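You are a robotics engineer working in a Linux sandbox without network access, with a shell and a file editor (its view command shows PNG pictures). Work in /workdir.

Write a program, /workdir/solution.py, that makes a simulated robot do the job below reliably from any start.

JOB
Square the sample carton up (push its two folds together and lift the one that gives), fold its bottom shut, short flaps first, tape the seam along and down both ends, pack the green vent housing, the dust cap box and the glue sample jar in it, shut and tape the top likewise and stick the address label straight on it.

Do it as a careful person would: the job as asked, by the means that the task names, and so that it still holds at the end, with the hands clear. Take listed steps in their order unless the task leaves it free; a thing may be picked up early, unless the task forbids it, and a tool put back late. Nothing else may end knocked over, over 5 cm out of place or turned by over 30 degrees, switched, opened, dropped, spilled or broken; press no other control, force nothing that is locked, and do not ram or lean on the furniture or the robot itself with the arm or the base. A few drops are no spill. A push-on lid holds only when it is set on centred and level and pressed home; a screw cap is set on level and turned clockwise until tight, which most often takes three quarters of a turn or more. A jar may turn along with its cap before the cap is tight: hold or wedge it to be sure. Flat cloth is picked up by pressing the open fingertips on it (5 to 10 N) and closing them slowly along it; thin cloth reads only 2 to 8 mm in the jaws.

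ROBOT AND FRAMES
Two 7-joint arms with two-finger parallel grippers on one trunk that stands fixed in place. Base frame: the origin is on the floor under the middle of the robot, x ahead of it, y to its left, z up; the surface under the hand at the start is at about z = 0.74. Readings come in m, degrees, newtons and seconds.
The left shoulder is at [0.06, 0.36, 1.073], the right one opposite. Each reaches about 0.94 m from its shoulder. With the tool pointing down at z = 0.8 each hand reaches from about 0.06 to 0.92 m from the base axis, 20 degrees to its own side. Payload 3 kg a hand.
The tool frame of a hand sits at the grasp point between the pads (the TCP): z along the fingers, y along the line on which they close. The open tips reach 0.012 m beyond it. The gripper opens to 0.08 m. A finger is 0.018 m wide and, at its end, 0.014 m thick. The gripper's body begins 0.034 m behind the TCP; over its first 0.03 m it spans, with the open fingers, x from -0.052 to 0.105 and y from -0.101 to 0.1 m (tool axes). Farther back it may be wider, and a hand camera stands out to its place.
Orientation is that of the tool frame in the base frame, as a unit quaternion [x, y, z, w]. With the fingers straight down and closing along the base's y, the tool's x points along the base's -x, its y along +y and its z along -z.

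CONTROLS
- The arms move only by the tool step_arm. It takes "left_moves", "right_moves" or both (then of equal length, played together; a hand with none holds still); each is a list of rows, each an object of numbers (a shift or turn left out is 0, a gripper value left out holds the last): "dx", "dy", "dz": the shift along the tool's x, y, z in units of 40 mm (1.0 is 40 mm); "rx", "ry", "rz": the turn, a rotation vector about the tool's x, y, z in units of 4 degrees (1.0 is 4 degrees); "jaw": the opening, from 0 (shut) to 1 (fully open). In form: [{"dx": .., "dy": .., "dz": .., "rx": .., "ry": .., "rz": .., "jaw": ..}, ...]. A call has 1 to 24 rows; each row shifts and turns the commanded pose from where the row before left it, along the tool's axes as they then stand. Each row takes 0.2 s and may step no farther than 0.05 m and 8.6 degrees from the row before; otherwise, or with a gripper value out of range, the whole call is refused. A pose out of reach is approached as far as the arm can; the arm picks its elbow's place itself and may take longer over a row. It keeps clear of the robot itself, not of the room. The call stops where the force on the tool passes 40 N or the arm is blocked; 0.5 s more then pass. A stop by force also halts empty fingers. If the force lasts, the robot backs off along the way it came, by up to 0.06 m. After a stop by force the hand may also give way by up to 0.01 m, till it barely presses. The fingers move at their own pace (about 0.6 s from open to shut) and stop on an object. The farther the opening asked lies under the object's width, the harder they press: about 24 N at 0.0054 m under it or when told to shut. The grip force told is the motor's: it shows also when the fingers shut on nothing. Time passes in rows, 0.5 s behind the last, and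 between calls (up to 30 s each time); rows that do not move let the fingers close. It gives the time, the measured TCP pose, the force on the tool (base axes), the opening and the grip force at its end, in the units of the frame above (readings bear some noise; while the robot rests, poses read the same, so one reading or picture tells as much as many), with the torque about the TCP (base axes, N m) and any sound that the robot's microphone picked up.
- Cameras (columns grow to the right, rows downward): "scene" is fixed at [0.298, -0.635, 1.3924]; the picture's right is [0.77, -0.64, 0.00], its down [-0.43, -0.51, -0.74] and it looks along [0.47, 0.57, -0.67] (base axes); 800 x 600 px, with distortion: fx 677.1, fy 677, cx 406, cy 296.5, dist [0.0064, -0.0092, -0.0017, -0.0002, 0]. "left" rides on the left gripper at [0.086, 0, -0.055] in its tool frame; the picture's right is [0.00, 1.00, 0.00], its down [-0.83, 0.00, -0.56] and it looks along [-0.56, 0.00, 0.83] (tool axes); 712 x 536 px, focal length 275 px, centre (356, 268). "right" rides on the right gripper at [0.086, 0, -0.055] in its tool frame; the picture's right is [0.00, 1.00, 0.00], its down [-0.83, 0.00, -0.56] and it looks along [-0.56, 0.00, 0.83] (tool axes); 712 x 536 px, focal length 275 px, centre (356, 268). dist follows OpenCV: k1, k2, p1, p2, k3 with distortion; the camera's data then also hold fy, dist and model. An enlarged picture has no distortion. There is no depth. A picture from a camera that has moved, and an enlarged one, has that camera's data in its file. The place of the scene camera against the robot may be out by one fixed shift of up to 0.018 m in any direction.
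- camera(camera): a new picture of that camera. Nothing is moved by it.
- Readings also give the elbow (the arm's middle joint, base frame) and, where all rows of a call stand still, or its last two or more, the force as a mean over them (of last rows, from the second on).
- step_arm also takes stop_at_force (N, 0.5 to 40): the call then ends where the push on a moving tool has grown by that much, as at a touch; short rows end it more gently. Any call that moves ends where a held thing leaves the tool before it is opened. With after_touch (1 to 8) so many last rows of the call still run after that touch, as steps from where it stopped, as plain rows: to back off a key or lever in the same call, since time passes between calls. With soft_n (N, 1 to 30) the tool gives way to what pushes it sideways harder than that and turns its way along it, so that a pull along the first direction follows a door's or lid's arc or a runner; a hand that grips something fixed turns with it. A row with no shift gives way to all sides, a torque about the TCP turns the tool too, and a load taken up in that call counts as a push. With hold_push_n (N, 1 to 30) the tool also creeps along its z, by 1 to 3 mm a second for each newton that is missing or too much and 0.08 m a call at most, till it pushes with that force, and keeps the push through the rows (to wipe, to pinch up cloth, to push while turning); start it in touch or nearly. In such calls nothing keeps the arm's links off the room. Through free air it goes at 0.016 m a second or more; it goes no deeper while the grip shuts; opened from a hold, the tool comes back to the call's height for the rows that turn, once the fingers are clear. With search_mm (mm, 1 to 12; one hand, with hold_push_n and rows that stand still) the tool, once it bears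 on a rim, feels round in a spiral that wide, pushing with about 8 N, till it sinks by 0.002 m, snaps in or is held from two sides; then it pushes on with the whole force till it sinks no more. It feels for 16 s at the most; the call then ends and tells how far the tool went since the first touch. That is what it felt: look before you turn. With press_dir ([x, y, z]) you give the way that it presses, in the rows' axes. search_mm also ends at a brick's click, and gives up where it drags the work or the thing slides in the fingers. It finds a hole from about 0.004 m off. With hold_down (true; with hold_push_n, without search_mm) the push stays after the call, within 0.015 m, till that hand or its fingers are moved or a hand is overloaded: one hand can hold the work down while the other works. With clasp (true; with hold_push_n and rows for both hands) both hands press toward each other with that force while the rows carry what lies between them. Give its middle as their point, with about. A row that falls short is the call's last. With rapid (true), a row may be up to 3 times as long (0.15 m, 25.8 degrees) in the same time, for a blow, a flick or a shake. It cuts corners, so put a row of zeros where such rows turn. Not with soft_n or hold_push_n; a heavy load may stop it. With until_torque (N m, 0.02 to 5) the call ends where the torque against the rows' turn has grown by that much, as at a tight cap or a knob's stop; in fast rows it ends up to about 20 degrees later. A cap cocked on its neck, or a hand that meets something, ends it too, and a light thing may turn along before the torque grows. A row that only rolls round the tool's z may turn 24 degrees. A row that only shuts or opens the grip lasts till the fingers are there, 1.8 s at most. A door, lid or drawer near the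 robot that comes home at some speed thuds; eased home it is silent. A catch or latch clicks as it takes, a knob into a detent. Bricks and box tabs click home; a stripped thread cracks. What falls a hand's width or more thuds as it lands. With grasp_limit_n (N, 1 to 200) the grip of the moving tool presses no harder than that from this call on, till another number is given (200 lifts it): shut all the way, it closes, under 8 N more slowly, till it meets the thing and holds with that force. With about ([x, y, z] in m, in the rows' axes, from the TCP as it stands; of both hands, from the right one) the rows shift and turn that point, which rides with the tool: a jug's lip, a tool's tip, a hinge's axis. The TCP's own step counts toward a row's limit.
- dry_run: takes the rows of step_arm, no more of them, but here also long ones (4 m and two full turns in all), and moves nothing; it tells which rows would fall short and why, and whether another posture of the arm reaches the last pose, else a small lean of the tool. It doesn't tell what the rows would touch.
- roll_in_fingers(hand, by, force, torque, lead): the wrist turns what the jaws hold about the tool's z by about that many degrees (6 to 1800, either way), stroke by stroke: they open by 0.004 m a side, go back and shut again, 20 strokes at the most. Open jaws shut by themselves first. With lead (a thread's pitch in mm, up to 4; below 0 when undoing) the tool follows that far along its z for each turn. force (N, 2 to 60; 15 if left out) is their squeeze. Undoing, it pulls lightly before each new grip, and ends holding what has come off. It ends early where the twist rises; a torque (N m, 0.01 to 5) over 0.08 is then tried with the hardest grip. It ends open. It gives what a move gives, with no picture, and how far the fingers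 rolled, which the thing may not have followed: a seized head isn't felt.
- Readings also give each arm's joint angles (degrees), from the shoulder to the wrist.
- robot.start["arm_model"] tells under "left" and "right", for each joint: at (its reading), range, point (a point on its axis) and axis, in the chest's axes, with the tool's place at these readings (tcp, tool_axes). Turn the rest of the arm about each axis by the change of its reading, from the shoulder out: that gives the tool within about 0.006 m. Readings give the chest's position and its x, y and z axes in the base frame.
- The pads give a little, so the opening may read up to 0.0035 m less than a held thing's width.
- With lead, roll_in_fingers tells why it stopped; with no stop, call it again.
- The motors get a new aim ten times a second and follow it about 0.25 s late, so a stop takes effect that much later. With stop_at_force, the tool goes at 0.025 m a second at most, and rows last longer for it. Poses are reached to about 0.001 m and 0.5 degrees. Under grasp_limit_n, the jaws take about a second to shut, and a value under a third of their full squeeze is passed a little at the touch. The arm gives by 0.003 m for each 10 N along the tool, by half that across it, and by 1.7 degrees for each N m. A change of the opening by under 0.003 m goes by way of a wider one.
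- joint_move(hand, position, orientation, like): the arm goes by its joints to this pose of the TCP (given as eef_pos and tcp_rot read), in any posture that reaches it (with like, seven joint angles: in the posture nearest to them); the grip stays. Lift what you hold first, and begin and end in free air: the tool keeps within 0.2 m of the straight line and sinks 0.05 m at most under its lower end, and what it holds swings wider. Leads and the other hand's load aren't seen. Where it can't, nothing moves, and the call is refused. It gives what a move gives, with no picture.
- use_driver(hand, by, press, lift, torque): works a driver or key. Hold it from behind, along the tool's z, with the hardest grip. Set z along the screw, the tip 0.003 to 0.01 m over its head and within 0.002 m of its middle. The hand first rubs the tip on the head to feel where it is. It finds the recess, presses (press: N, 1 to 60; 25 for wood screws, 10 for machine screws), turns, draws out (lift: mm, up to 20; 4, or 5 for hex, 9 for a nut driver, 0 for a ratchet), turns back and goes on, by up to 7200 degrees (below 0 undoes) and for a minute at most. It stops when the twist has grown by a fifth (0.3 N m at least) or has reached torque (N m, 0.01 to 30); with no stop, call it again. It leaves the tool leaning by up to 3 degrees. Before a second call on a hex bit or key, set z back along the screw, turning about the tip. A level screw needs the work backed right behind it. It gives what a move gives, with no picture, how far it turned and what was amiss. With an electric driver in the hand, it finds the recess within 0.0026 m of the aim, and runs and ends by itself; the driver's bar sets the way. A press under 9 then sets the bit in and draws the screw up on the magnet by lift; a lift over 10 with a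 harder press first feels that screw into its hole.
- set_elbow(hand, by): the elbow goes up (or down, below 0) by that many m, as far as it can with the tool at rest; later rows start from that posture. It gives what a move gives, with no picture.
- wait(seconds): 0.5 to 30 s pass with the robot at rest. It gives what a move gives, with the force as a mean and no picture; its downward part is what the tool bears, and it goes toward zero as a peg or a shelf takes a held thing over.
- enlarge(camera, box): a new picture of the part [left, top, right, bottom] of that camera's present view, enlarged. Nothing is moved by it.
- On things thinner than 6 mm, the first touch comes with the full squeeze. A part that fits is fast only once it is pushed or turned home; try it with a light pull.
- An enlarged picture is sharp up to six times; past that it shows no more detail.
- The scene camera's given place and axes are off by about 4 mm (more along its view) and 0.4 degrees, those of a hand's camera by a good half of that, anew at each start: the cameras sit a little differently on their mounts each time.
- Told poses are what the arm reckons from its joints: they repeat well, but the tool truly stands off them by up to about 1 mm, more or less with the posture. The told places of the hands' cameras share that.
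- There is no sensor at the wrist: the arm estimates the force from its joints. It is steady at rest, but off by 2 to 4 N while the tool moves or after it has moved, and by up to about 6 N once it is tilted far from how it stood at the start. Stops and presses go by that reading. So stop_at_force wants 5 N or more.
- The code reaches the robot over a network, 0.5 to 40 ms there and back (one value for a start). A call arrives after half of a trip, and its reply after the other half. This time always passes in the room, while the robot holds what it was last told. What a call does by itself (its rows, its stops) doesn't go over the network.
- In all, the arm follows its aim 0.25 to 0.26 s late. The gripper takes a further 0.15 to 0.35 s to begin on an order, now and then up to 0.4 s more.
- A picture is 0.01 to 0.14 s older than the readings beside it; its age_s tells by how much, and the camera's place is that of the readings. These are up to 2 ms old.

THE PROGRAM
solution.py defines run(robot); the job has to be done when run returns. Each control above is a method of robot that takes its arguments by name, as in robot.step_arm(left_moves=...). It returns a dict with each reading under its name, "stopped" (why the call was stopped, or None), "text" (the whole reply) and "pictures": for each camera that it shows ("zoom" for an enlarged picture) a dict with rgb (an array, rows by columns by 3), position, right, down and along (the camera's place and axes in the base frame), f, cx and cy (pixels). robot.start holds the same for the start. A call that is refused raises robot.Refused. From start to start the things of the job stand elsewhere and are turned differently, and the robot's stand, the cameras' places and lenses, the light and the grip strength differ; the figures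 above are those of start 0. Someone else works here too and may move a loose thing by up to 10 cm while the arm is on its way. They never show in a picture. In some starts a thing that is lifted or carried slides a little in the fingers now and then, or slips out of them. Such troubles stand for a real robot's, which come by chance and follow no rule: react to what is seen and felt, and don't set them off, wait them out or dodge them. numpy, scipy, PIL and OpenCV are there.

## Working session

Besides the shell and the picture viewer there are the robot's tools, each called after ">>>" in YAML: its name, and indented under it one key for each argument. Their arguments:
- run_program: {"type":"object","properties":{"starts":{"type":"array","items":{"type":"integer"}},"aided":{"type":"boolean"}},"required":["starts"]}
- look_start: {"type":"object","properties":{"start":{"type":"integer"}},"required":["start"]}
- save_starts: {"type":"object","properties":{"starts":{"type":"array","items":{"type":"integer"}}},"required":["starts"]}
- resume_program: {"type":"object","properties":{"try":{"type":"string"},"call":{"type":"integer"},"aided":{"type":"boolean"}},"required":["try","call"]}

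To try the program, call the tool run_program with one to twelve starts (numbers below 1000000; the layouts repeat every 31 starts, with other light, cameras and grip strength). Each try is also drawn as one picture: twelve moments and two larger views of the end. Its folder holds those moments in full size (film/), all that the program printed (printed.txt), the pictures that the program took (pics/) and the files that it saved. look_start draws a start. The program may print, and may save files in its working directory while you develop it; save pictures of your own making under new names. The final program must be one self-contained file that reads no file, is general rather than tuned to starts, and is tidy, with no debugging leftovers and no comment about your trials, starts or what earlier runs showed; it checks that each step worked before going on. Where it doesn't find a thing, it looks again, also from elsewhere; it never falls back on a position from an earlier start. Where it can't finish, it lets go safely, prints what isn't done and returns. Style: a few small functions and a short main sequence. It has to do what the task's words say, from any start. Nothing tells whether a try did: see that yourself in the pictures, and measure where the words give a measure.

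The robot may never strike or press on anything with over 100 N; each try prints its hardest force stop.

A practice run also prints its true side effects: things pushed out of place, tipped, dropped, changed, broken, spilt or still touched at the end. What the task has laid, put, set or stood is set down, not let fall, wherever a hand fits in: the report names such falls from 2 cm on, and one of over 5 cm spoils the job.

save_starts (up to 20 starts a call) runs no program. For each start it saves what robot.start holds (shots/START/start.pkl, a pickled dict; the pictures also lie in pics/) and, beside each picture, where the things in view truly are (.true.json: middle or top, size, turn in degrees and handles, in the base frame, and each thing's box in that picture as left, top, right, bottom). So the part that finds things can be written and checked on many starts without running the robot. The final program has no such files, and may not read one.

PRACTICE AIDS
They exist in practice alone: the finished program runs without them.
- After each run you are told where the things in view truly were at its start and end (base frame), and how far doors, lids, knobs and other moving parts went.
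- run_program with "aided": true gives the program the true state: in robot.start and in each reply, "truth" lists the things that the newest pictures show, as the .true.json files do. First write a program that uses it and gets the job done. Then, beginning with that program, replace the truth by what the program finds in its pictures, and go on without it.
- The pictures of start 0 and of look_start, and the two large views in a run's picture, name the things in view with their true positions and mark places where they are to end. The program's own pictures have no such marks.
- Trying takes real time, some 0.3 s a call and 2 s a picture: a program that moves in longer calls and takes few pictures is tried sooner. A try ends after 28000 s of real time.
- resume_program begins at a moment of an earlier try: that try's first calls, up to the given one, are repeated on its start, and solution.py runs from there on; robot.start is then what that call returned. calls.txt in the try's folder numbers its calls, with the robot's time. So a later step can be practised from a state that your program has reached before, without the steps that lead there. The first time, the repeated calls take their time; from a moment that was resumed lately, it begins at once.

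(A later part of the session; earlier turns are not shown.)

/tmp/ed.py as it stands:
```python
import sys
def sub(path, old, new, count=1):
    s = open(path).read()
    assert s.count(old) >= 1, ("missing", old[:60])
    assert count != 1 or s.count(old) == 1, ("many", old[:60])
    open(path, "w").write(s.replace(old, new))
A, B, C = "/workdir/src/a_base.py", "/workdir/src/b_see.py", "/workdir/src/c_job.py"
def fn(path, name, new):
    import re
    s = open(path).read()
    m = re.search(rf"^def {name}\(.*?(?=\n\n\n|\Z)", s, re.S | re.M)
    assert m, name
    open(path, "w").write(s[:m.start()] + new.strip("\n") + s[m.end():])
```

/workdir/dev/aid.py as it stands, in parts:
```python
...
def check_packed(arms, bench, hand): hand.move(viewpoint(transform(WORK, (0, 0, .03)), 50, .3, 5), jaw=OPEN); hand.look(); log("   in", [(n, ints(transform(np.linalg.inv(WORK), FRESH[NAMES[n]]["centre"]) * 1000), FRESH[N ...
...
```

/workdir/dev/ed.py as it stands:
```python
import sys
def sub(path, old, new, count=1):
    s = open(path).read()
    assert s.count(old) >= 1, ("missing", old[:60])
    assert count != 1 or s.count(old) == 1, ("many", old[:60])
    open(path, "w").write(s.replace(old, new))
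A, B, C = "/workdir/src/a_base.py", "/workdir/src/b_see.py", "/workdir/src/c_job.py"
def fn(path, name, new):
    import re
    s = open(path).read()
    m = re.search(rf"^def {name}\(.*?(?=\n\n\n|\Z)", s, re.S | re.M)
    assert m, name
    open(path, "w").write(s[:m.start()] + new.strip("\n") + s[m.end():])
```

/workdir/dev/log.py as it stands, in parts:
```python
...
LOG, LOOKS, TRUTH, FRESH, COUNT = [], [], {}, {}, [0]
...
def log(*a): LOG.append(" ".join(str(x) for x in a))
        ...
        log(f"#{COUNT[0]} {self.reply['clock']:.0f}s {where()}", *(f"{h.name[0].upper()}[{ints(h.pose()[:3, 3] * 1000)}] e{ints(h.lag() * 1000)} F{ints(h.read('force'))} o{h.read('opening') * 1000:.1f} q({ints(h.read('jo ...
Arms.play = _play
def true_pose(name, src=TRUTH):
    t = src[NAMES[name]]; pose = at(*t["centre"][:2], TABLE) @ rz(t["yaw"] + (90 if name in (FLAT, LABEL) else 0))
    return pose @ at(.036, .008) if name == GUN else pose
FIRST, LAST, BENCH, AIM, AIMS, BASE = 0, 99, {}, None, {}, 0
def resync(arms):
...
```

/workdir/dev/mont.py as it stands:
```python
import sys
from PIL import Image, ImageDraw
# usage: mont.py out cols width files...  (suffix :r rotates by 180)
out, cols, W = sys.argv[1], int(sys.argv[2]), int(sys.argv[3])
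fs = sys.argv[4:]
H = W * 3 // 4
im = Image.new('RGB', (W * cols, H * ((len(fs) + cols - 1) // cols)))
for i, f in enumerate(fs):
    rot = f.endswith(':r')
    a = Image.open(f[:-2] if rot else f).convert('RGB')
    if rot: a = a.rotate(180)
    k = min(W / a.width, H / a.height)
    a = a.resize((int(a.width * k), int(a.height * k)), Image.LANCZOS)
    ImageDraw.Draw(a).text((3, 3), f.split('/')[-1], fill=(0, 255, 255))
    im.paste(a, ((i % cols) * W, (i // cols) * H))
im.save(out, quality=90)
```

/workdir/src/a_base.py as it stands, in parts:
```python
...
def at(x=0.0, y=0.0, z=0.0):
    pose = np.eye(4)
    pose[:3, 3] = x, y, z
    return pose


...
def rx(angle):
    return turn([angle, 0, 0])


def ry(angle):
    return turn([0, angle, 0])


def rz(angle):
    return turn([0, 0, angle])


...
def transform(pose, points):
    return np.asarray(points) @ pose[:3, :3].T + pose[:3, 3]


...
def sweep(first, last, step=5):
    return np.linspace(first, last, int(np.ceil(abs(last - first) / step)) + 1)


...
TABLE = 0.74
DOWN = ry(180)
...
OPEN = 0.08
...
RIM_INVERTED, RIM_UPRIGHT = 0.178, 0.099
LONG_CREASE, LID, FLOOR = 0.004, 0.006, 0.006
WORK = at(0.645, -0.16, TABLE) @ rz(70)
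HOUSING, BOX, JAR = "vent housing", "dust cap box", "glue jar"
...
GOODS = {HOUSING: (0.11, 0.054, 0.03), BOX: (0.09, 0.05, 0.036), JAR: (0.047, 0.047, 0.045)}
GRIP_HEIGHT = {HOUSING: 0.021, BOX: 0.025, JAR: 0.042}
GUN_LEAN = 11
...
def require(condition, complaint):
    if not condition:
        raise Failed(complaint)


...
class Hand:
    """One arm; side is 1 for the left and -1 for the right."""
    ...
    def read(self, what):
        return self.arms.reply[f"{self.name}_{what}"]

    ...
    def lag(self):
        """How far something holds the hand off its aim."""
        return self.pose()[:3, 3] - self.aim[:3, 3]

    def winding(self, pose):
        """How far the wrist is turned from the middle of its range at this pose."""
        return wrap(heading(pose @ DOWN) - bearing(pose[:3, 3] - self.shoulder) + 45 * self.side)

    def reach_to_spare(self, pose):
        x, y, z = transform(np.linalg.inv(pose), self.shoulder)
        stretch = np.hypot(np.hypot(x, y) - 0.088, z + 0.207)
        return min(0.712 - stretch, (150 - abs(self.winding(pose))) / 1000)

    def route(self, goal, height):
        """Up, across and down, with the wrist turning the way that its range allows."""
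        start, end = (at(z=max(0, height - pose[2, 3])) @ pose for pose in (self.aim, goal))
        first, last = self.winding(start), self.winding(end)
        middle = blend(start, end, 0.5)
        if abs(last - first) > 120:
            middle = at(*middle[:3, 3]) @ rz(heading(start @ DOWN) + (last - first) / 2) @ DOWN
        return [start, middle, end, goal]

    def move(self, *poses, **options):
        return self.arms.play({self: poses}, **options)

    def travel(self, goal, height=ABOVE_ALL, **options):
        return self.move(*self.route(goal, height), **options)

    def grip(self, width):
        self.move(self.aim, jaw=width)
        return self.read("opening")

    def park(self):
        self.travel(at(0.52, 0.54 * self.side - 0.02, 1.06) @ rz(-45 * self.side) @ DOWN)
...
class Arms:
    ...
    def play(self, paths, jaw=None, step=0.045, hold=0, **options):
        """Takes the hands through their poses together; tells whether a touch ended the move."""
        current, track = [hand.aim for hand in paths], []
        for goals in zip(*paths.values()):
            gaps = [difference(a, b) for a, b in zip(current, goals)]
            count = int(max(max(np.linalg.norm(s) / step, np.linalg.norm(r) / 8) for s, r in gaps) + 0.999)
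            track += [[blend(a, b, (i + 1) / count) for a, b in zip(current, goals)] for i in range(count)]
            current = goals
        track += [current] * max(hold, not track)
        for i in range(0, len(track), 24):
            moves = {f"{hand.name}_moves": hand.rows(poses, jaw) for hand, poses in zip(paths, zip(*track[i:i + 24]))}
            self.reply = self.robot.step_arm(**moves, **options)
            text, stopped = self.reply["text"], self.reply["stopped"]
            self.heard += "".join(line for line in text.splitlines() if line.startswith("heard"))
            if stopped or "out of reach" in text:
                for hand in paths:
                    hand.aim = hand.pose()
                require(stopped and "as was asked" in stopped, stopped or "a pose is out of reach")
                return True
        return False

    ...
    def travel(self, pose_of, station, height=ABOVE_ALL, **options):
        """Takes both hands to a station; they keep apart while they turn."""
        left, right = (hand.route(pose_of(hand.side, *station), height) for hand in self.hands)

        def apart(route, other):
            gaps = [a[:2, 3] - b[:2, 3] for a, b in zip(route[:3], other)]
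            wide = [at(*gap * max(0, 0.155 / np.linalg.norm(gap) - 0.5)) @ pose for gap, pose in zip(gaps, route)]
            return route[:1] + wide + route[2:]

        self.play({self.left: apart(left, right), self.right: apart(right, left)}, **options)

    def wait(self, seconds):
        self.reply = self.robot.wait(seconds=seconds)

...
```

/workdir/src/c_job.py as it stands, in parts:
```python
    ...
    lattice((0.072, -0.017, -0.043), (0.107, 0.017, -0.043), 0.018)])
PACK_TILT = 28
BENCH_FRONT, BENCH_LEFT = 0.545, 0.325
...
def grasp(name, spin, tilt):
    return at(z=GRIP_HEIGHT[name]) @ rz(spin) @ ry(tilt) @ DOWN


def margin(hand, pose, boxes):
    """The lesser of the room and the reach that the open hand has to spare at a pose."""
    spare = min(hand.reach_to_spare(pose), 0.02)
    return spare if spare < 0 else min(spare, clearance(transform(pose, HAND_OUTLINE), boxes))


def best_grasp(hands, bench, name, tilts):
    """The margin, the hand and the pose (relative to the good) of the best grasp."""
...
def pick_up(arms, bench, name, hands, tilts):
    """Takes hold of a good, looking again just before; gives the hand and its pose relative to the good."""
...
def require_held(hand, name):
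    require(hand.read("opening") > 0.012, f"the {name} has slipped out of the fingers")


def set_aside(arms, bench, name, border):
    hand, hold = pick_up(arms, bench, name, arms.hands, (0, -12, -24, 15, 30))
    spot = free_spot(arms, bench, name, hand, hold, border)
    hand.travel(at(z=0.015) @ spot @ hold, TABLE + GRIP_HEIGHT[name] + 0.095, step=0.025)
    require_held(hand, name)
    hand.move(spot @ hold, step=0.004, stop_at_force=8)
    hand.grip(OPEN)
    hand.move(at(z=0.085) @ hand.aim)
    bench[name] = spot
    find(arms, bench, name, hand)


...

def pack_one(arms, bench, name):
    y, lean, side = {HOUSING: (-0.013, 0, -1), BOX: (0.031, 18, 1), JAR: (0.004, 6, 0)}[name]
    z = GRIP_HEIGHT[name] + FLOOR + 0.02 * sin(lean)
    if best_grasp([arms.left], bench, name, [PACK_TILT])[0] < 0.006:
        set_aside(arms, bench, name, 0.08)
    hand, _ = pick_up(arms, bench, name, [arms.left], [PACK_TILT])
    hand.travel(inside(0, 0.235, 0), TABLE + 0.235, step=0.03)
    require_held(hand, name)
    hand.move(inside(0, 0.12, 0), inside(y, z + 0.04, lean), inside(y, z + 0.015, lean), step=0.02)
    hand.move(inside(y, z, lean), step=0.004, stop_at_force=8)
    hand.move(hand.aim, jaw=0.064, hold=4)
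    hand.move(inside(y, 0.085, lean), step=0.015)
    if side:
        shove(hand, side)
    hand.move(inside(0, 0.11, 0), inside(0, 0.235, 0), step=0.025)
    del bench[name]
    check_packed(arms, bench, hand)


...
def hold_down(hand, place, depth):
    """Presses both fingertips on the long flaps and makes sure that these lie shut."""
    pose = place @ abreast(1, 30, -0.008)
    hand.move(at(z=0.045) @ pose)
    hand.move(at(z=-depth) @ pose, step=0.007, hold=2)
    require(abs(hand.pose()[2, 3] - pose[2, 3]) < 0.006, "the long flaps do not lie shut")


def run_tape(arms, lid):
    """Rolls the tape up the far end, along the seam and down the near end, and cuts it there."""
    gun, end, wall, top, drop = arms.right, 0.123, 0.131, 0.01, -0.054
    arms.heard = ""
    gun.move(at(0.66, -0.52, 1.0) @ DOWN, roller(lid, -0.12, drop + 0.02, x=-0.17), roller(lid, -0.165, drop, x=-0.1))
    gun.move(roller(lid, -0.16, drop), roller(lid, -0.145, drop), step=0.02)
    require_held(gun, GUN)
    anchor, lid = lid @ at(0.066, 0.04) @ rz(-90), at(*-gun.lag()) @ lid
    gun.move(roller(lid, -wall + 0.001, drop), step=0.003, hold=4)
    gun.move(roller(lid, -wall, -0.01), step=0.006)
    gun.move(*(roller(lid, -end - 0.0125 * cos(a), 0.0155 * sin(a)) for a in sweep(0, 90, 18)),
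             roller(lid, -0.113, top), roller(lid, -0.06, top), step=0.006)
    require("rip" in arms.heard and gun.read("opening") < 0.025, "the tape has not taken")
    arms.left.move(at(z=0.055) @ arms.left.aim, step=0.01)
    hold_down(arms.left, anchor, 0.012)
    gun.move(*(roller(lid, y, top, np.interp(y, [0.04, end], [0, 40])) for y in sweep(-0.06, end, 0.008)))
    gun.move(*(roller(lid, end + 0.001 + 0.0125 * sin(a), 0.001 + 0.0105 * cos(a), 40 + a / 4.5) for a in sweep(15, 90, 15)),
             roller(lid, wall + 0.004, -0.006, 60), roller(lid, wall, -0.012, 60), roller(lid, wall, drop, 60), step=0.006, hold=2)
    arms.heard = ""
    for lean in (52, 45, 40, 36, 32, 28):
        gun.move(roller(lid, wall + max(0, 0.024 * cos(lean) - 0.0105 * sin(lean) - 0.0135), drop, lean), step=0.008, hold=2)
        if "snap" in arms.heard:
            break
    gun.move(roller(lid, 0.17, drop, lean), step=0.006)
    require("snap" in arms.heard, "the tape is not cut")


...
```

```bash
cd /workdir && ./lg 86 100 | sed -E 's/ t[-0-9?,]+$//'; ./lg 104 170 | grep -v "park" | sed -E 's/ b[-0-9?,]+ t/ t/' | cut -c1-170
```

```text
#86 208s run_tape R[795,-323,1048] e0,0,-2 F2,1,-3 o21.9 | c[615,-238,871 -20 90] w89 b90,92,90,90
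#87 210s run_tape R[812,-222,1048] e1,0,-2 F3,2,-3 o21.9 | c[615,-238,871 -20 90] w89 b90,92,90,90
#88 212s run_tape R[798,-218,1051] e2,0,-2 F7,1,-3 o22.1 | c[615,-238,871 -20 90] w89 b90,92,90,90
#89 214s run_tape R[798,-218,1094] e1,0,-2 F5,1,-4 o22.1 | c[615,-238,871 -20 90] w89 b90,92,90,90
   ! 90 run_tape heard: rip, rip
#90 218s run_tape R[731,-193,1118] e0,1,1 F3,1,5 o22.1 | c[615,-238,871 -20 90] w89 b91,92,90,90
#91 220s run_tape L[583,-139,980] e-1,-1,-2 F-1,1,-1 | c[615,-237,871 -20 90] w89 b91,92,90,90
#92 223s hold_down L[628,-86,982] e-1,-1,-2 F-1,2,1 | c[615,-237,871 -20 90] w89 b91,92,90,90
#93 226s hold_down L[629,-86,938] e-1,-1,12 F-8,5,28 | c[615,-238,871 -20 90] w89 b91,92,90,90
   ! 94 run_tape heard: rip, rip, rip, rip, rip
#94 231s run_tape R[442,-86,1094] e-1,3,-1 F1,3,4 o22.1 | c[615,-238,871 -20 90] w89 b91,92,90,90
   ! 95 run_tape heard: rip
#96 238s run_tape R[388,-65,988] e-1,4,-3 F-1,4,-4 o22.3 | c[615,-238,871 -20 90] w89 b91,92,90,90
#97 240s run_tape R[405,-72,1006] e0,3,-3 F-1,3,-5 o22.3 | c[615,-238,871 -20 90] w89 b91,92,90,90
#98 241s run_tape R[422,-78,1020] e0,3,-3 F0,3,-4 o22.3 | c[615,-238,871 -20 90] w89 b91,92,90,90
   ! 99 run_tape heard: snap
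#99 243s run_tape R[434,-82,1029] e-1,4,-3 F-1,2,-4 o22.3 | c[615,-238,871 -20 90] w89 b91,92,90,90
#100 245s run_tape R[398,-70,1029] e0,3,-3 F2,2,-3 o22.3 | c[615,-238,871 -20 90] w89 b91,92,90,90
#104 256s put_gun_back R[716,-688,782] e-2,2,-1 F-1,1,-3 o22.1 | c[616,-237,871 -19 90] w89 t0,?,?,1
#105 258s put_gun_back R[716,-689,770] e-2,1,0 F1,0,1 o22.1 | c[616,-237,871 -19 90] w89 t0,?,?,1
#106 259s grip R[715,-689,770] e-2,1,0 F-1,1,1 o55.0 | c[616,-237,871 -19 90] w89 t0,?,?,1
#107 260s put_gun_back R[716,-688,869] e-2,1,-2 F-1,1,-1 o55.0 | c[616,-237,871 -19 90] w89 t0,?,?,1
#108 265s travel L[514,-112,1079] e-1,1,-2 F0,2,0 R[763,-223,1079] e-1,3,-2 F0,0,0 | c[616,-237,871 -19 90] w89 t0,-0,1,?
   taped c[616,-237,871 -19 90] w89 t0,-0,1,?
== turn the carton over (call 110)
#111 268s travel L[592,-47,1194] e1,0,-2 F0,1,0 R[591,-272,1194] e-1,2,-2 F1,0,-1 | c[616,-237,871 -19 90] w89 t0,?,1,1
   carton off -1,0,0 0.5
#114 271s travel L[698,-9,1015] e-1,-1,-2 F-2,0,0 o60.0 R[590,-311,1015] e-1,2,-2 F0,0,1 o60.0 | c[616,-237,871 -19 90] w89 t0,?,1,1
#115 273s turn_over L[682,-53,849] e-1,0,-2 F-2,4,-3 o60.0 R[606,-266,848] e0,1,-3 F3,2,1 o60.0 | c[616,-237,871 -19 90] w89 t0,?,1,1
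#116 275s turn_over L[678,-67,849] e3,8,-2 F6,18,-2 o60.0 R[613,-251,849] e-1,-5,-2 F-4,-10,2 o59.8 | c[618,-236,871 -20 90] w89 t0,?,1,1
#118 284s turn_over L[678,-66,835] e3,8,-2 F4,17,-2 o60.0 R[612,-252,834] e-2,-5,-3 F-3,-11,-1 o60.0 | c[618,-236,801 161 89] w89 t0,?,1,1
#119 285s turn_over L[678,-66,824] e3,8,2 F3,18,5 o59.8 R[612,-252,823] e-2,-5,1 F-4,-11,10 o59.8 | c[618,-237,792 161 90] w89 t0,?,1,1
#120 286s turn_over L[682,-52,824] e-1,0,-2 F-1,3,-3 o60.0 R[606,-267,824] e-1,2,-2 F2,1,2 o60.0 | c[617,-237,792 160 90] w89 t0,?,1,1
#122 296s turn_over L[695,-17,1016] e0,0,-1 F0,2,1 o60.0 R[592,-303,1015] e-1,1,-2 F0,0,0 o60.0 | c[617,-237,792 160 90] w89 t0,?,1,1
#123 298s travel L[592,-47,1116] e0,0,-1 F0,1,2 R[590,-272,1116] e-1,2,-1 F1,0,1 | c[617,-237,792 160 90] w89 t0,?,1,1
   carton off 1,2,0 -0.1
#126 304s travel L[519,-115,950] e-1,0,0 F-2,1,1 o60.0 R[765,-202,949] e-1,1,-1 F-1,1,0 o60.0 | c[617,-237,792 160 90] w89 t0,-0,1,1
#127 305s bring_to_work L[519,-114,899] e-1,1,-1 F-1,0,0 o60.0 R[765,-202,898] e-1,1,-2 F0,1,0 o60.0 | c[617,-237,792 160 90] w89 t0,-0,1,1
#128 306s bring_to_work L[520,-114,900] e-1,1,-1 F1,-1,2 o3.2 R[764,-202,898] e-1,1,-2 F-2,1,0 o3.2 | c[615,-233,793 159 90] w89 t-8,-8,1,1
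#129 311s bring_to_work L[522,-115,900] e-1,0,0 F1,-1,2 o3.2 R[766,-204,898] e-1,1,-2 F-2,2,0 o3.2 | c[616,-234,793 159 90] w89 t-8,-8,1,1
#130 312s bring_to_work L[521,-115,899] e-2,0,-2 F0,1,2 o40.3 R[766,-204,898] e-1,1,-2 F-1,2,0 o40.3 | c[617,-234,792 159 90] w89 t-1,-1,1,1
#131 313s bring_to_work L[522,-115,950] e-1,0,-1 F-1,0,1 o40.3 R[766,-204,948] e-1,1,-2 F0,1,0 o40.3 | c[617,-234,792 159 90] w89 t-1,-1,1,1
== pack the goods (call 131)
#132 317s travel L[680,-58,953] e-2,-1,-2 F0,0,1 R[606,-261,953] e-1,1,-2 F0,1,1 | c[617,-234,792 159 90] w89 t-1,-1,1,1
#133 321s flare L[706,9,859] e-1,-1,2 F-2,1,6 R[583,-328,858] e-1,1,1 F-2,3,6 | c[617,-238,792 159 90] w89 t-1,-1,-89,-87
#135 331s flare L[692,-27,964] e-1,-1,-2 F-2,2,0 R[595,-292,963] e-1,1,-3 F1,2,0 | c[617,-238,792 159 90] w89 t-1,-1,-52,-51
#136 334s travel R[517,-558,1059] e-3,2,-1 F0,1,0 | c[617,-238,792 159 90] w89 t-1,-1,-52,-51
#137 338s travel L[626,242,846] e0,0,0 F-1,0,3 | c[617,-238,792 159 90] w89 t?,-1,-52,-51
#139 340s pick_up L[626,242,760] e0,1,-1 F0,1,0 | c[617,-238,792 159 90] w89 t?,-1,-52,-51
#140 342s grip L[626,242,761] e0,1,0 F0,2,-1 o45.8 | c[617,-238,792 159 90] w89 t?,-1,-52,-51
#142 348s travel L[636,-176,972] e-3,1,-3 F-1,1,-1 o45.8 | c[617,-238,792 159 90] w89 t-1,-1,-52,-51
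#143 351s pack_one L[648,-180,780] e-3,1,-2 F0,2,1 o45.8 | c[617,-238,792 159 90] w89 t-1,?,-52,-51
#144 352s pack_one L[648,-180,764] e-3,1,-3 F-1,3,2 o45.8 | c[617,-238,792 159 90] w89 t-1,?,-52,-51
#145 354s pack_one L[648,-180,764] e-3,1,-3 F-1,2,1 o63.7 | c[617,-238,792 159 90] w89 t-1,?,-52,-51
#146 356s pack_one L[648,-180,822] e-3,1,-3 F1,1,0 o63.7 | c[617,-238,792 159 90] w89 t-1,?,-52,-51
#147 357s shove L[605,-164,823] e-3,1,-2 F1,3,0 o0.0 | c[617,-238,792 159 90] w89 t?,-1,-52,-51
#148 360s shove L[605,-164,770] e-3,1,0 F-1,3,6 o0.0 | c[617,-237,792 160 90] w89 t?,-1,-52,-51
#149 362s shove L[638,-177,774] e-4,1,4 F-7,6,11 o0.0 | c[640,-246,792 160 90] w89 t?,-1,-52,-51
#150 368s grip L[640,-178,779] e-3,0,9 F-2,4,5 o6.4 | c[641,-246,792 160 90] w89 t?,-1,-52,-51
#151 374s grip L[640,-179,780] e-3,-1,10 F-3,2,3 o8.0 | c[641,-245,792 160 90] w88 t?,-1,-52,-51
#152 380s grip L[640,-179,780] e-2,0,10 F-2,0,2 o8.5 | c[643,-245,792 161 90] w88 t?,-1,-52,-51
#153 387s grip L[640,-178,780] e-2,0,10 F0,0,3 o9.4 | c[645,-243,792 162 90] w88 t?,-1,-52,-51
#154 393s grip L[640,-178,781] e-2,0,11 F-3,3,5 o9.9 | c[645,-243,792 162 90] w88 t?,-1,-52,-51
#155 397s pack_one L[636,-176,972] e-2,1,-3 F-1,2,-2 o10.6 | c[643,-240,984 163 90] w88 t?,-1,-52,-51
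#156 400s check_packed L[670,-127,990] e-2,0,-3 F0,2,-2 o10.8 | c[654,-190,990 143 77] w88 t?,-1,-52,-51
   in [('vent housing', '30,-55,239', 21)]
#158 403s travel R[517,-558,1059] e-3,2,-1 F-1,1,0 | c[654,-190,990 143 77] w88 t?,-1,-52,-50
#159 407s travel L[623,113,848] e-2,1,-2 F-1,1,-2 o12.2 | c[568,84,861 94 91] w88 t?,-1,-52,-50
   ! 161 pick_up stopped in row 6 (left hand): the force on the tool passed its limit at 44 N (the readings are from after the stop); the commanded pose is now the measur
#161 409s pick_up L[626,113,818] e0,0,0 F0,1,2 o11.5 | c[571,83,829 94 90] w88 t?,-1,-51,-50
FAILED ['pack', 'attempt', 'pack_one', 'pick_up', 'move', '_play', 'play', 'require'] stopped in row 6 (left hand): the force on the tool passed its limit at 44 N (the re
```

```bash
cd /workdir; ls runs/053*/pics/*.png runs/053*/film | tr '\n' ' '; python3 dev/mont.py v/m.jpg 2 640 $(ls runs/053*/pics/*.png | tail -8 | head -2) $(ls runs/053*/pics/*.png | tail -2 | head -1) $(ls runs/053*/film/10*)
```

```text
runs/053_start43/pics/032_left.png runs/053_start43/pics/036_right.png runs/053_start43/pics/043_right.png runs/053_start43/pics/072_left.png runs/053_start43/pics/073_right.png runs/053_start43/pics/092_left.png runs/053_start43/pics/093_right.png runs/053_start43/pics/105_right.png runs/053_start43/pics/137_left.png runs/053_start43/pics/138_right.png runs/053_start43/pics/141_left.png runs/053_start43/pics/142_right.png runs/053_start43/pics/154_left.png runs/053_start43/pics/155_right.png runs/053_start43/pics/170_left.png runs/053_start43/pics/193_left.png runs/053_start43/pics/196_left.png  runs/053_start43/film: 00_0s.png 01_23s.png 02_54s.png 03_78s.png 04_99s.png 05_125s.png 06_165s.png 07_199s.png 08_238s.png 09_284s.png 10_360s.png 11_409s.png 
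```

View /workdir/v/m.jpg

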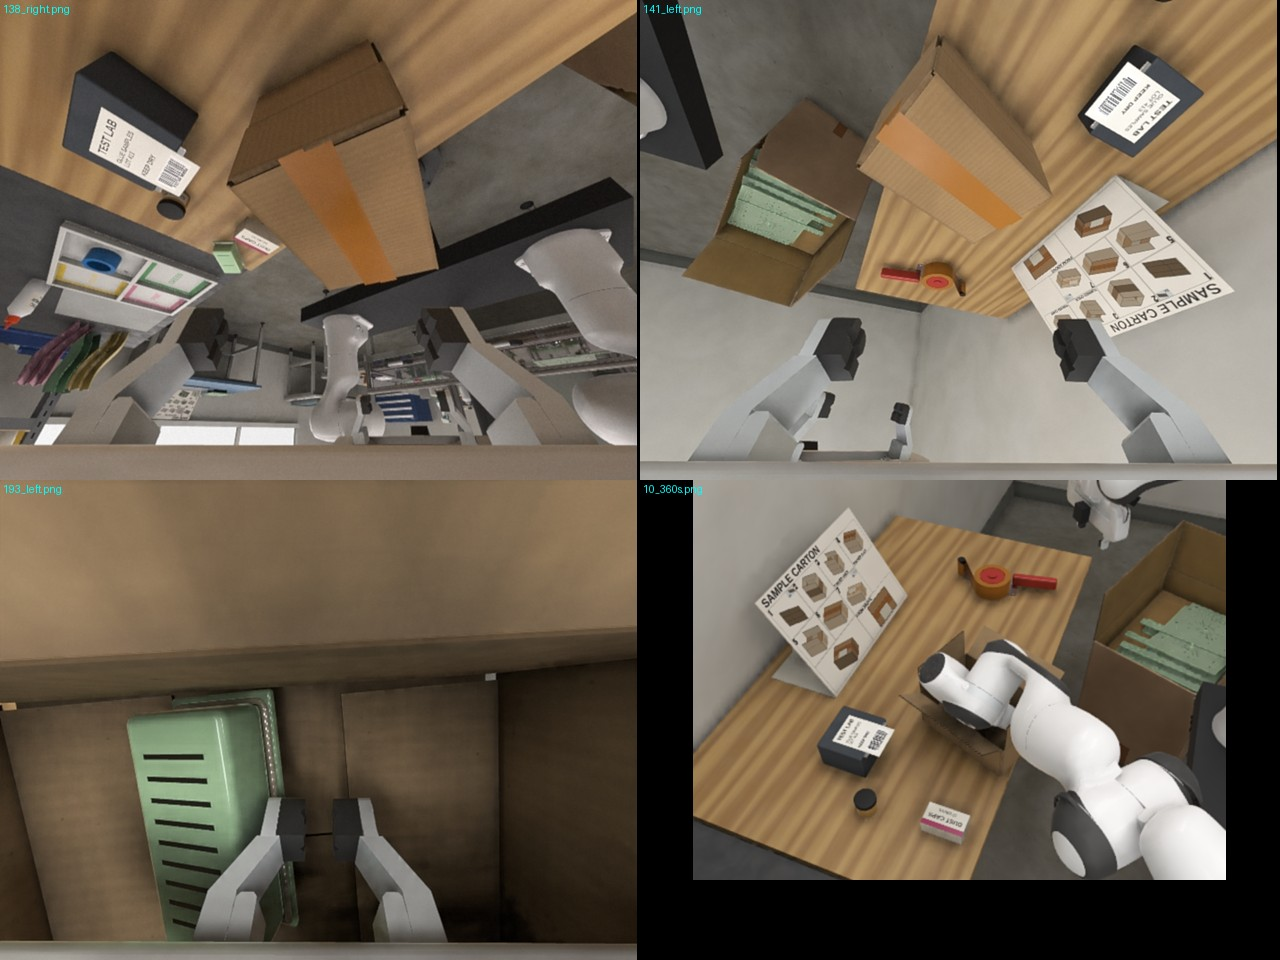

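```bash
cd /workdir
cat > /tmp/e.py <<'E'
exec(open('/workdir/dev/ed.py').read())
sub(A, "GRIP_HEIGHT = {HOUSING: 0.021, BOX: 0.025, JAR: 0.042}", "GRIP_POINT = {HOUSING: (0, 0, 0.026), BOX: (-0.033, 0, 0.031), JAR: (0, 0, 0.042)}")
sub(A, "LONG_CREASE, LID, FLOOR = 0.004, 0.006, 0.006", "LONG_CREASE, LID = 0.004, 0.006")
sub(C, "return at(z=GRIP_HEIGHT[name]) @ rz(spin) @ ry(tilt) @ DOWN", "return rz(spin) @ at(*GRIP_POINT[name]) @ ry(tilt) @ DOWN")
sub(C, "TABLE + GRIP_HEIGHT[name] + 0.095", "TABLE + GRIP_POINT[name][2] + 0.095")
sub(C, "PACK_TILT = 28", "PACK_TILT = 30\nPACKED = {HOUSING: (-0.01, 0.03, 0.04, 24), BOX: (-0.009, -0.006, 0.035, 0), JAR: (-0.05, 0.006, 0.046, 0)}")
fn(C, "inside", '''
def inside(x, y, z, lean=0):
    """A grasp point in the open carton: the tilt lifts the camera over one wall, the lean lets the hand near an end."""
    return WORK @ at(x, y, z) @ rx(lean) @ ry(PACK_TILT) @ DOWN
''')
fn(C, "shove", '''
def make_room(hand):
    """Lowers the shut fingers beside the housing and opens them, which slides it toward the carton's end."""
    hand.move(inside(-0.018, -0.011, 0.085), jaw=0, hold=3)
    require(not hand.move(inside(-0.018, -0.011, 0.027), step=0.005, stop_at_force=6), "there is no room beside the housing")
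    for width in sweep(0.016, OPEN, 0.016):
        require(hand.grip(width) > width - 0.004, "the housing does not slide")
    hand.move(inside(-0.018, 0, 0.027), inside(-0.018, -0.006, 0.027), step=0.005)
''')
fn(C, "pack_one", '''
def pack_one(arms, bench, name):
    x, y, z, lean = PACKED[name]
    if best_grasp([arms.left], bench, name, [PACK_TILT])[0] < 0.006:
        set_aside(arms, bench, name, 0.08)
    hand, _ = pick_up(arms, bench, name, [arms.left], [PACK_TILT])
    hand.travel(inside(x, 0, 0.24), TABLE + 0.24, step=0.03)
    require_held(hand, name)
    hand.move(inside(x, 0, 0.12), inside(x, y, z + 0.04, lean), inside(x, y, z + 0.015, lean), step=0.02)
    hand.move(inside(x, y, z, lean), step=0.004, stop_at_force=8)
    hand.grip(0.066)
    hand.move(inside(x, y, 0.085, lean), step=0.015)
    if name == HOUSING:
        make_room(hand)
    hand.move(inside(x, 0, 0.11), inside(x, 0, 0.24), step=0.025)
    del bench[name]
    check_packed(arms, bench, hand)
''')
E
python3 /tmp/e.py; PRE="flare=lambda arms: None" ./rs 053 @135
```

```text
runs/053_start43 call 135
```

>>> resume_program:
  try: "053_start43"
  call: 135
  aided: true

```text
start 43: the program ran to its end; ended at 394 s after 37 calls; force stops 0; side effects: none; picture: runs/054_start43/film.png
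truly, at the start (base frame, m): sample carton middle [0.73, -0.24, 0.742], turned -90.0 degrees; green vent housing middle [0.618, 0.028, 0.755], turned 47.0 degrees; sample carton inside top [0.685, -0.24, 0.823], turned -90.0 degrees; dust cap box middle [0.704, -0.077, 0.758], turned 6.0 degrees; glue sample jar middle [0.797, 0.133, 0.762], turned 37.0 degrees; address label middle [0.86, 0.01, 0.815], turned -90.0 degrees; sample carton back bottom flap middle [0.639, -0.4, 0.751], turned to 0.0 degrees (shut 90.0, open 0.0); sample carton front bottom flap middle [0.639, -0.24, 0.742], turned to 0.0 degrees (shut 90.0, open 0.0); sample carton left bottom flap middle [0.643, -0.2, 0.748], turned to 0.0 degrees (shut 90.0, open 0.0); sample carton back wall middle [0.73, -0.4, 0.751], turned to 178.0 degrees (shut 90.0, open 0.0); sample carton left wall middle [0.73, -0.2, 0.748], turned to 2.0 degrees (shut 90.0, open 0.0); sample carton back top flap middle [0.821, -0.4, 0.751], turned to 0.0 degrees (shut 90.0, open 0.0); sample carton front top flap middle [0.821, -0.24, 0.742], turned to 0.0 degrees (shut 90.0, open 0.0); sample carton left top flap middle [0.817, -0.2, 0.748], turned to 0.0 degrees (shut 90.0, open 0.0)
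truly, at the end (base frame, m): sample carton middle [0.617, -0.236, 0.792], turned 161.0 degrees; green vent housing middle [0.56, -0.144, 0.762], turned -98.0 degrees; sample carton inside top [0.644, -0.158, 0.748], turned 161.0 degrees; dust cap box middle [0.657, -0.138, 0.762], turned 70.0 degrees; glue sample jar middle [0.797, 0.133, 0.762], turned 37.0 degrees; address label middle [0.86, 0.01, 0.815], turned -90.0 degrees; sample carton back top flap middle [0.677, -0.05, 0.869], turned to -50.7 degrees (shut 90.0, open 0.0); sample carton left top flap middle [0.758, -0.197, 0.88], turned to -1.0 degrees (shut 90.0, open 0.0); sample carton right top flap middle [0.526, -0.118, 0.88], turned to -1.5 degrees (shut 90.0, open 0.0); sample carton front top flap middle [0.607, -0.266, 0.868], turned to -51.6 degrees (shut 90.0, open 0.0); sample carton back wall middle [0.667, -0.08, 0.792], turned to 91.3 degrees (shut 90.0, open 0.0); sample carton left wall middle [0.757, -0.197, 0.792], turned to 88.7 degrees (shut 90.0, open 0.0); sample carton right wall middle [0.527, -0.118, 0.792], turned to 88.7 degrees (shut 90.0, open 0.0); sample carton back bottom flap middle [0.654, -0.118, 0.742], turned to 90.0 degrees (shut 90.0, open 0.0); sample carton left bottom flap middle [0.719, -0.185, 0.746], turned to 89.9 degrees (shut 90.0, open 0.0); sample carton front bottom flap middle [0.63, -0.197, 0.742], turned to 90.2 degrees (shut 90.0, open 0.0)
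truly, parts that move: sample carton back bottom flap turns from 90 (shut) to 0 (open) degrees: 0 at the start, 0 to 90.4 on the way, 90 at the end; sample carton front bottom flap turns from 90 (shut) to 0 (open) degrees: 0 at the start, 0 to 90.4 on the way, 90.2 at the end; sample carton left bottom flap turns from 90 (shut) to 0 (open) degrees: 0 at the start, -8 to 145.3 on the way, 89.9 at the end; sample carton back wall turns from 90 (shut) to 0 (open) degrees: 178 at the start, 47.9 to 178 on the way, 91.3 at the end; sample carton left wall turns from 90 (shut) to 0 (open) degrees: 2 at the start, 2 to 132.1 on the way, 88.7 at the end; sample carton back top flap turns from 90 (shut) to 0 (open) degrees: 0 at the start, -87.6 to 1.6 on the way, -50.7 at the end; sample carton front top flap turns from 90 (shut) to 0 (open) degrees: 0 at the start, -89 to 1.9 on the way, -51.6 at the end; sample carton left top flap turns from 90 (shut) to 0 (open) degrees: 0 at the start, -7.9 to 0 on the way, -1 at the end
Stopped: a pose is out of reach. Not done: pack the goods, fold the top, tape the top, stick the label on.
```

```bash
cd /workdir && Q="s/xx//" ./lg 141 175 | sed -E 's/ w[0-9]+ b[-0-9?,]+ t/ t/' | cut -c1-200
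```

```text
#142 348s travel L[639,-170,979] e-2,0,-1 F-2,1,-1 o45.8 q(36,45,1,68,32,61,92) | c[617,-238,792 159 90] t-1,?,-52,-51
#143 351s pack_one L[611,-159,793] e-3,0,-2 F-1,4,0 o45.8 q(33,76,4,39,31,82,102) | c[617,-238,792 159 90] t-1,?,-52,-51
#144 352s pack_one L[611,-159,779] e-3,0,-1 F1,2,-1 o45.8 q(33,78,4,36,31,82,102) | c[617,-238,792 159 90] t-1,?,-52,-51
#145 353s grip L[611,-159,779] e-3,0,-1 F1,3,0 o65.8 q(33,79,4,36,31,82,102) | c[617,-238,792 159 90] t-1,?,-52,-51
#146 354s pack_one L[611,-159,825] e-2,0,0 F1,2,-2 o65.8 q(33,71,4,43,31,82,102) | c[617,-238,792 159 90] t-1,?,-52,-51
#147 356s make_room L[646,-181,824] e-3,0,-1 F1,1,0 o0.0 q(36,61,4,63,33,52,87) | c[617,-238,792 159 90] t-1,?,-52,-51
#148 359s make_room L[646,-181,766] e-3,-1,-1 F-1,3,0 o0.0 q(36,69,4,58,33,49,86) | c[617,-238,792 159 90] t-1,?,-52,-51
#149 360s grip L[646,-181,766] e-3,0,-1 F-1,2,0 o16.1 q(36,69,4,58,33,49,86) | c[617,-238,792 159 90] t-1,?,-52,-51
#150 361s grip L[646,-181,766] e-3,0,-1 F0,2,1 o32.0 q(36,69,4,58,33,49,86) | c[617,-238,792 159 90] t-1,?,-52,-51
#151 362s grip L[646,-181,766] e-3,0,-1 F0,2,1 o48.1 q(36,69,4,58,33,49,86) | c[617,-238,792 159 90] t-1,?,-52,-51
#152 363s grip L[646,-181,766] e-3,0,-1 F0,2,0 o63.9 q(36,69,4,58,33,49,86) | c[617,-238,792 159 90] t-1,?,-52,-51
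#153 364s grip L[646,-181,766] e-3,0,-1 F0,3,0 q(36,69,4,58,33,49,86) | c[617,-238,792 159 90] t-1,?,-52,-51
#154 366s make_room L[642,-179,766] e-2,0,-1 F0,3,0 q(36,67,5,60,33,48,85) | c[617,-236,792 161 90] t-1,?,-52,-51
#155 369s pack_one L[640,-170,979] e-2,0,-1 F-1,2,-2 q(36,45,1,69,32,61,92) | c[617,-236,792 161 90] t-1,?,-52,-51
#156 370s check_packed L[671,-128,993] e-1,0,-1 F-1,0,2 q(36,55,-3,45,17,82,82) | c[617,-236,792 161 90] t-1,?,-52,-51
   in [('vent housing', '-14,85,22', 0)]
#158 371s travel R[518,-558,1058] e-2,2,-2 F0,1,0 q(-20,-8,-3,129,0,58,-68) | c[617,-236,792 161 90] t-1,-2,-52,-51
#159 374s travel L[591,112,857] e-1,0,1 F-1,4,2 q(22,39,0,92,11,78,16) | c[617,-236,792 161 90] t-1,-2,?,-51
#161 376s pick_up L[591,113,772] e-1,1,0 F0,1,1 q(22,48,0,91,11,71,15) | c[617,-236,792 161 90] t?,?,-52,-51
#162 378s grip L[591,113,772] e-1,1,1 F-1,2,2 o48.5 q(22,48,0,91,11,71,15) | c[617,-236,792 161 90] t?,?,-52,-51
#163 382s travel L[640,-169,980] e-1,0,0 F-1,2,-1 o48.5 q(37,45,0,68,33,62,92) | c[617,-236,792 161 90] t-1,?,-52,-51
#164 385s pack_one L[645,-170,791] e-2,0,1 F-1,3,-1 o48.5 q(37,64,1,63,37,50,83) | c[617,-236,792 161 90] t-1,?,-52,-51
#165 386s pack_one L[645,-170,776] e-3,0,0 F0,2,0 o48.5 q(37,65,1,62,37,50,83) | c[617,-236,792 161 90] t-1,?,-52,-51
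#166 387s grip L[645,-170,775] e-3,1,0 F-1,1,0 o65.5 q(37,66,1,62,37,50,83) | c[617,-236,792 161 90] t-1,?,-52,-51
#167 388s pack_one L[645,-170,824] e-2,1,-1 F0,2,-3 o65.5 q(37,60,1,66,36,52,84) | c[617,-236,792 161 90] t-1,?,-52,-51
#168 390s pack_one L[640,-168,979] e-2,0,-1 F1,2,0 o65.5 q(37,45,0,68,33,62,91) | c[617,-236,792 161 90] t-1,?,-52,-51
#169 392s check_packed L[671,-126,994] e-1,1,0 F-1,1,1 q(37,54,-4,46,18,81,81) | c[617,-236,792 161 90] t-1,?,-52,-51
   in [('vent housing', '-14,85,22', 0), ('dust cap box', '25,-4,22', 0)]
#171 393s travel R[518,-558,1059] e-2,2,-1 F0,1,0 q(-20,-8,-3,129,0,58,-68) | c[617,-236,792 161 90] t-1,-2,-52,-51
   ! 172 travel left hand out of reach, approached as far as the arm can: row 4 (row 4: the arm is stretched; short by 0.004 m and 4.0 degrees)
#172 394s travel L[676,-115,1040] e0,0,0 F-1,1,0 q(34,62,-1,27,15,95,73) | c[617,-236,792 161 90] t-1,-2,-52,-51
FAILED ['pack', 'attempt', 'pack_one', 'pick_up', 'travel', 'move', '_play', 'play', 'require'] a pose is out of reach
```

```bash
cd /workdir
cat > /tmp/e.py <<'E'
exec(open('/workdir/dev/ed.py').read())
sub(A, '''    def reach_to_spare(self, pose):
        x, y, z = transform(np.linalg.inv(pose), self.shoulder)
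        stretch = np.hypot(np.hypot(x, y) - 0.088, z + 0.207)
        return min(0.712 - stretch, (150 - abs(self.winding(pose))) / 1000)
''', '''    def reach_to_spare(self, pose):
        x, y, z = transform(np.linalg.inv(pose), self.shoulder)
        return 0.712 - np.hypot(np.hypot(x, y) - 0.088, z + 0.207)

    def within_reach(self, pose):
        """The pose, drawn toward the shoulder if the arm would be stretched there."""
        while self.reach_to_spare(pose) < 0.01:
            pose = at(*(self.shoulder - pose[:3, 3])[:2] / 150) @ pose
        return pose
''')
sub(A, "        return [start, middle, end, goal]", "        return [*map(self.within_reach, (start, middle, end)), goal]")
sub(A, '''        return self.move(*self.route(goal, height), **options)
''', '''        self.move(*self.route(goal, height), **options)
        self.settle()

    def settle(self):
        """In free air: counts the next move from where the hand really is."""
        self.aim = self.pose()
''')
sub(A, '''self.right: apart(right, left)}, **options)
''', '''self.right: apart(right, left)}, **options)
        for hand in self.hands:
            hand.settle()
''')
sub(A, "                    hand.aim = hand.pose()", "                    hand.settle()")
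sub(C, "spare = min(hand.reach_to_spare(pose), 0.02)", "spare = min(hand.reach_to_spare(pose), (150 - abs(hand.winding(pose))) / 1000, 0.02)")
sub(C, "    hand.move(inside(-0.018, 0, 0.027), inside(-0.018, -0.006, 0.027), step=0.005)\n", "")
sub(C, "    anchor, lid = lid @ at(0.066, 0.04) @ rz(-90), at(*-gun.lag()) @ lid\n", "    gun.settle()\n")
sub(C, "hold_down(arms.left, anchor, 0.012)", "hold_down(arms.left, lid @ at(0.066, 0.04) @ rz(-90), 0.012)")
sub('/workdir/dev/log.py', '''Arms.play = _play''', '''Arms.play = _play
_settle0 = Hand.settle
def _settle(self):
    _settle0(self); AIMS[COUNT[0]] = [h.aim.tolist() for h in self.arms.hands]
Hand.settle = _settle''')
E
python3 /tmp/e.py; PRE="flare=lambda arms: None" ./rs 053 @135
```

```text
runs/053_start43 call 135
```

>>> resume_program:
  try: "053_start43"
  call: 135
  aided: true

```text
start 43: the program ran to its end; ended at 641 s after 137 calls; force stops 0; side effects: none; picture: runs/055_start43/film.png
truly, at the start (base frame, m): sample carton middle [0.73, -0.24, 0.742], turned -90.0 degrees; green vent housing middle [0.618, 0.028, 0.755], turned 47.0 degrees; sample carton inside top [0.685, -0.24, 0.823], turned -90.0 degrees; dust cap box middle [0.704, -0.077, 0.758], turned 6.0 degrees; glue sample jar middle [0.797, 0.133, 0.762], turned 37.0 degrees; address label middle [0.86, 0.01, 0.815], turned -90.0 degrees; sample carton back bottom flap middle [0.639, -0.4, 0.751], turned to 0.0 degrees (shut 90.0, open 0.0); sample carton front bottom flap middle [0.639, -0.24, 0.742], turned to 0.0 degrees (shut 90.0, open 0.0); sample carton left bottom flap middle [0.643, -0.2, 0.748], turned to 0.0 degrees (shut 90.0, open 0.0); sample carton back wall middle [0.73, -0.4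, 0.751], turned to 178.0 degrees (shut 90.0, open 0.0); sample carton left wall middle [0.73, -0.2, 0.748], turned to 2.0 degrees (shut 90.0, open 0.0); sample carton back top flap middle [0.821, -0.4, 0.751], turned to 0.0 degrees (shut 90.0, open 0.0); sample carton front top flap middle [0.821, -0.24, 0.742], turned to 0.0 degrees (shut 90.0, open 0.0); sample carton left top flap middle [0.817, -0.2, 0.748], turned to 0.0 degrees (shut 90.0, open 0.0)
truly, at the end (base frame, m): sample carton middle [0.616, -0.235, 0.792], turned 159.0 degrees; address label middle [0.66, -0.123, 0.845], turned -111.0 degrees; red tape gun middle [0.754, -0.664, 0.769], turned 10.0 degrees; sample carton front top flap middle [0.631, -0.197, 0.843], turned to 89.9 degrees (shut 90.0, open 0.0)
truly, parts that move: sample carton back bottom flap turns from 90 (shut) to 0 (open) degrees: 0 at the start, 0 to 90.1 on the way, 90 at the end; sample carton front bottom flap turns from 90 (shut) to 0 (open) degrees: 0 at the start, 0 to 90.2 on the way, 90 at the end; sample carton left bottom flap turns from 90 (shut) to 0 (open) degrees: 0 at the start, 0 to 89.9 on the way, 89.8 at the end; sample carton back wall turns from 90 (shut) to 0 (open) degrees: 178 at the start, 90.3 to 178 on the way, 90.3 at the end; sample carton left wall turns from 90 (shut) to 0 (open) degrees: 2 at the start, 2 to 89.7 on the way, 89.7 at the end; sample carton back top flap turns from 90 (shut) to 0 (open) degrees: 0 at the start, -50.8 to 90.3 on the way, 90.3 at the end; sample carton front top flap turns from 90 (shut) to 0 (open) degrees: 0 at the start, -51.7 to 90.3 on the way, 89.9 at the end; sample carton left top flap turns from 90 (shut) to 0 (open) degrees: 0 at the start, -7.8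 to 149.3 on the way, 90 at the end
```

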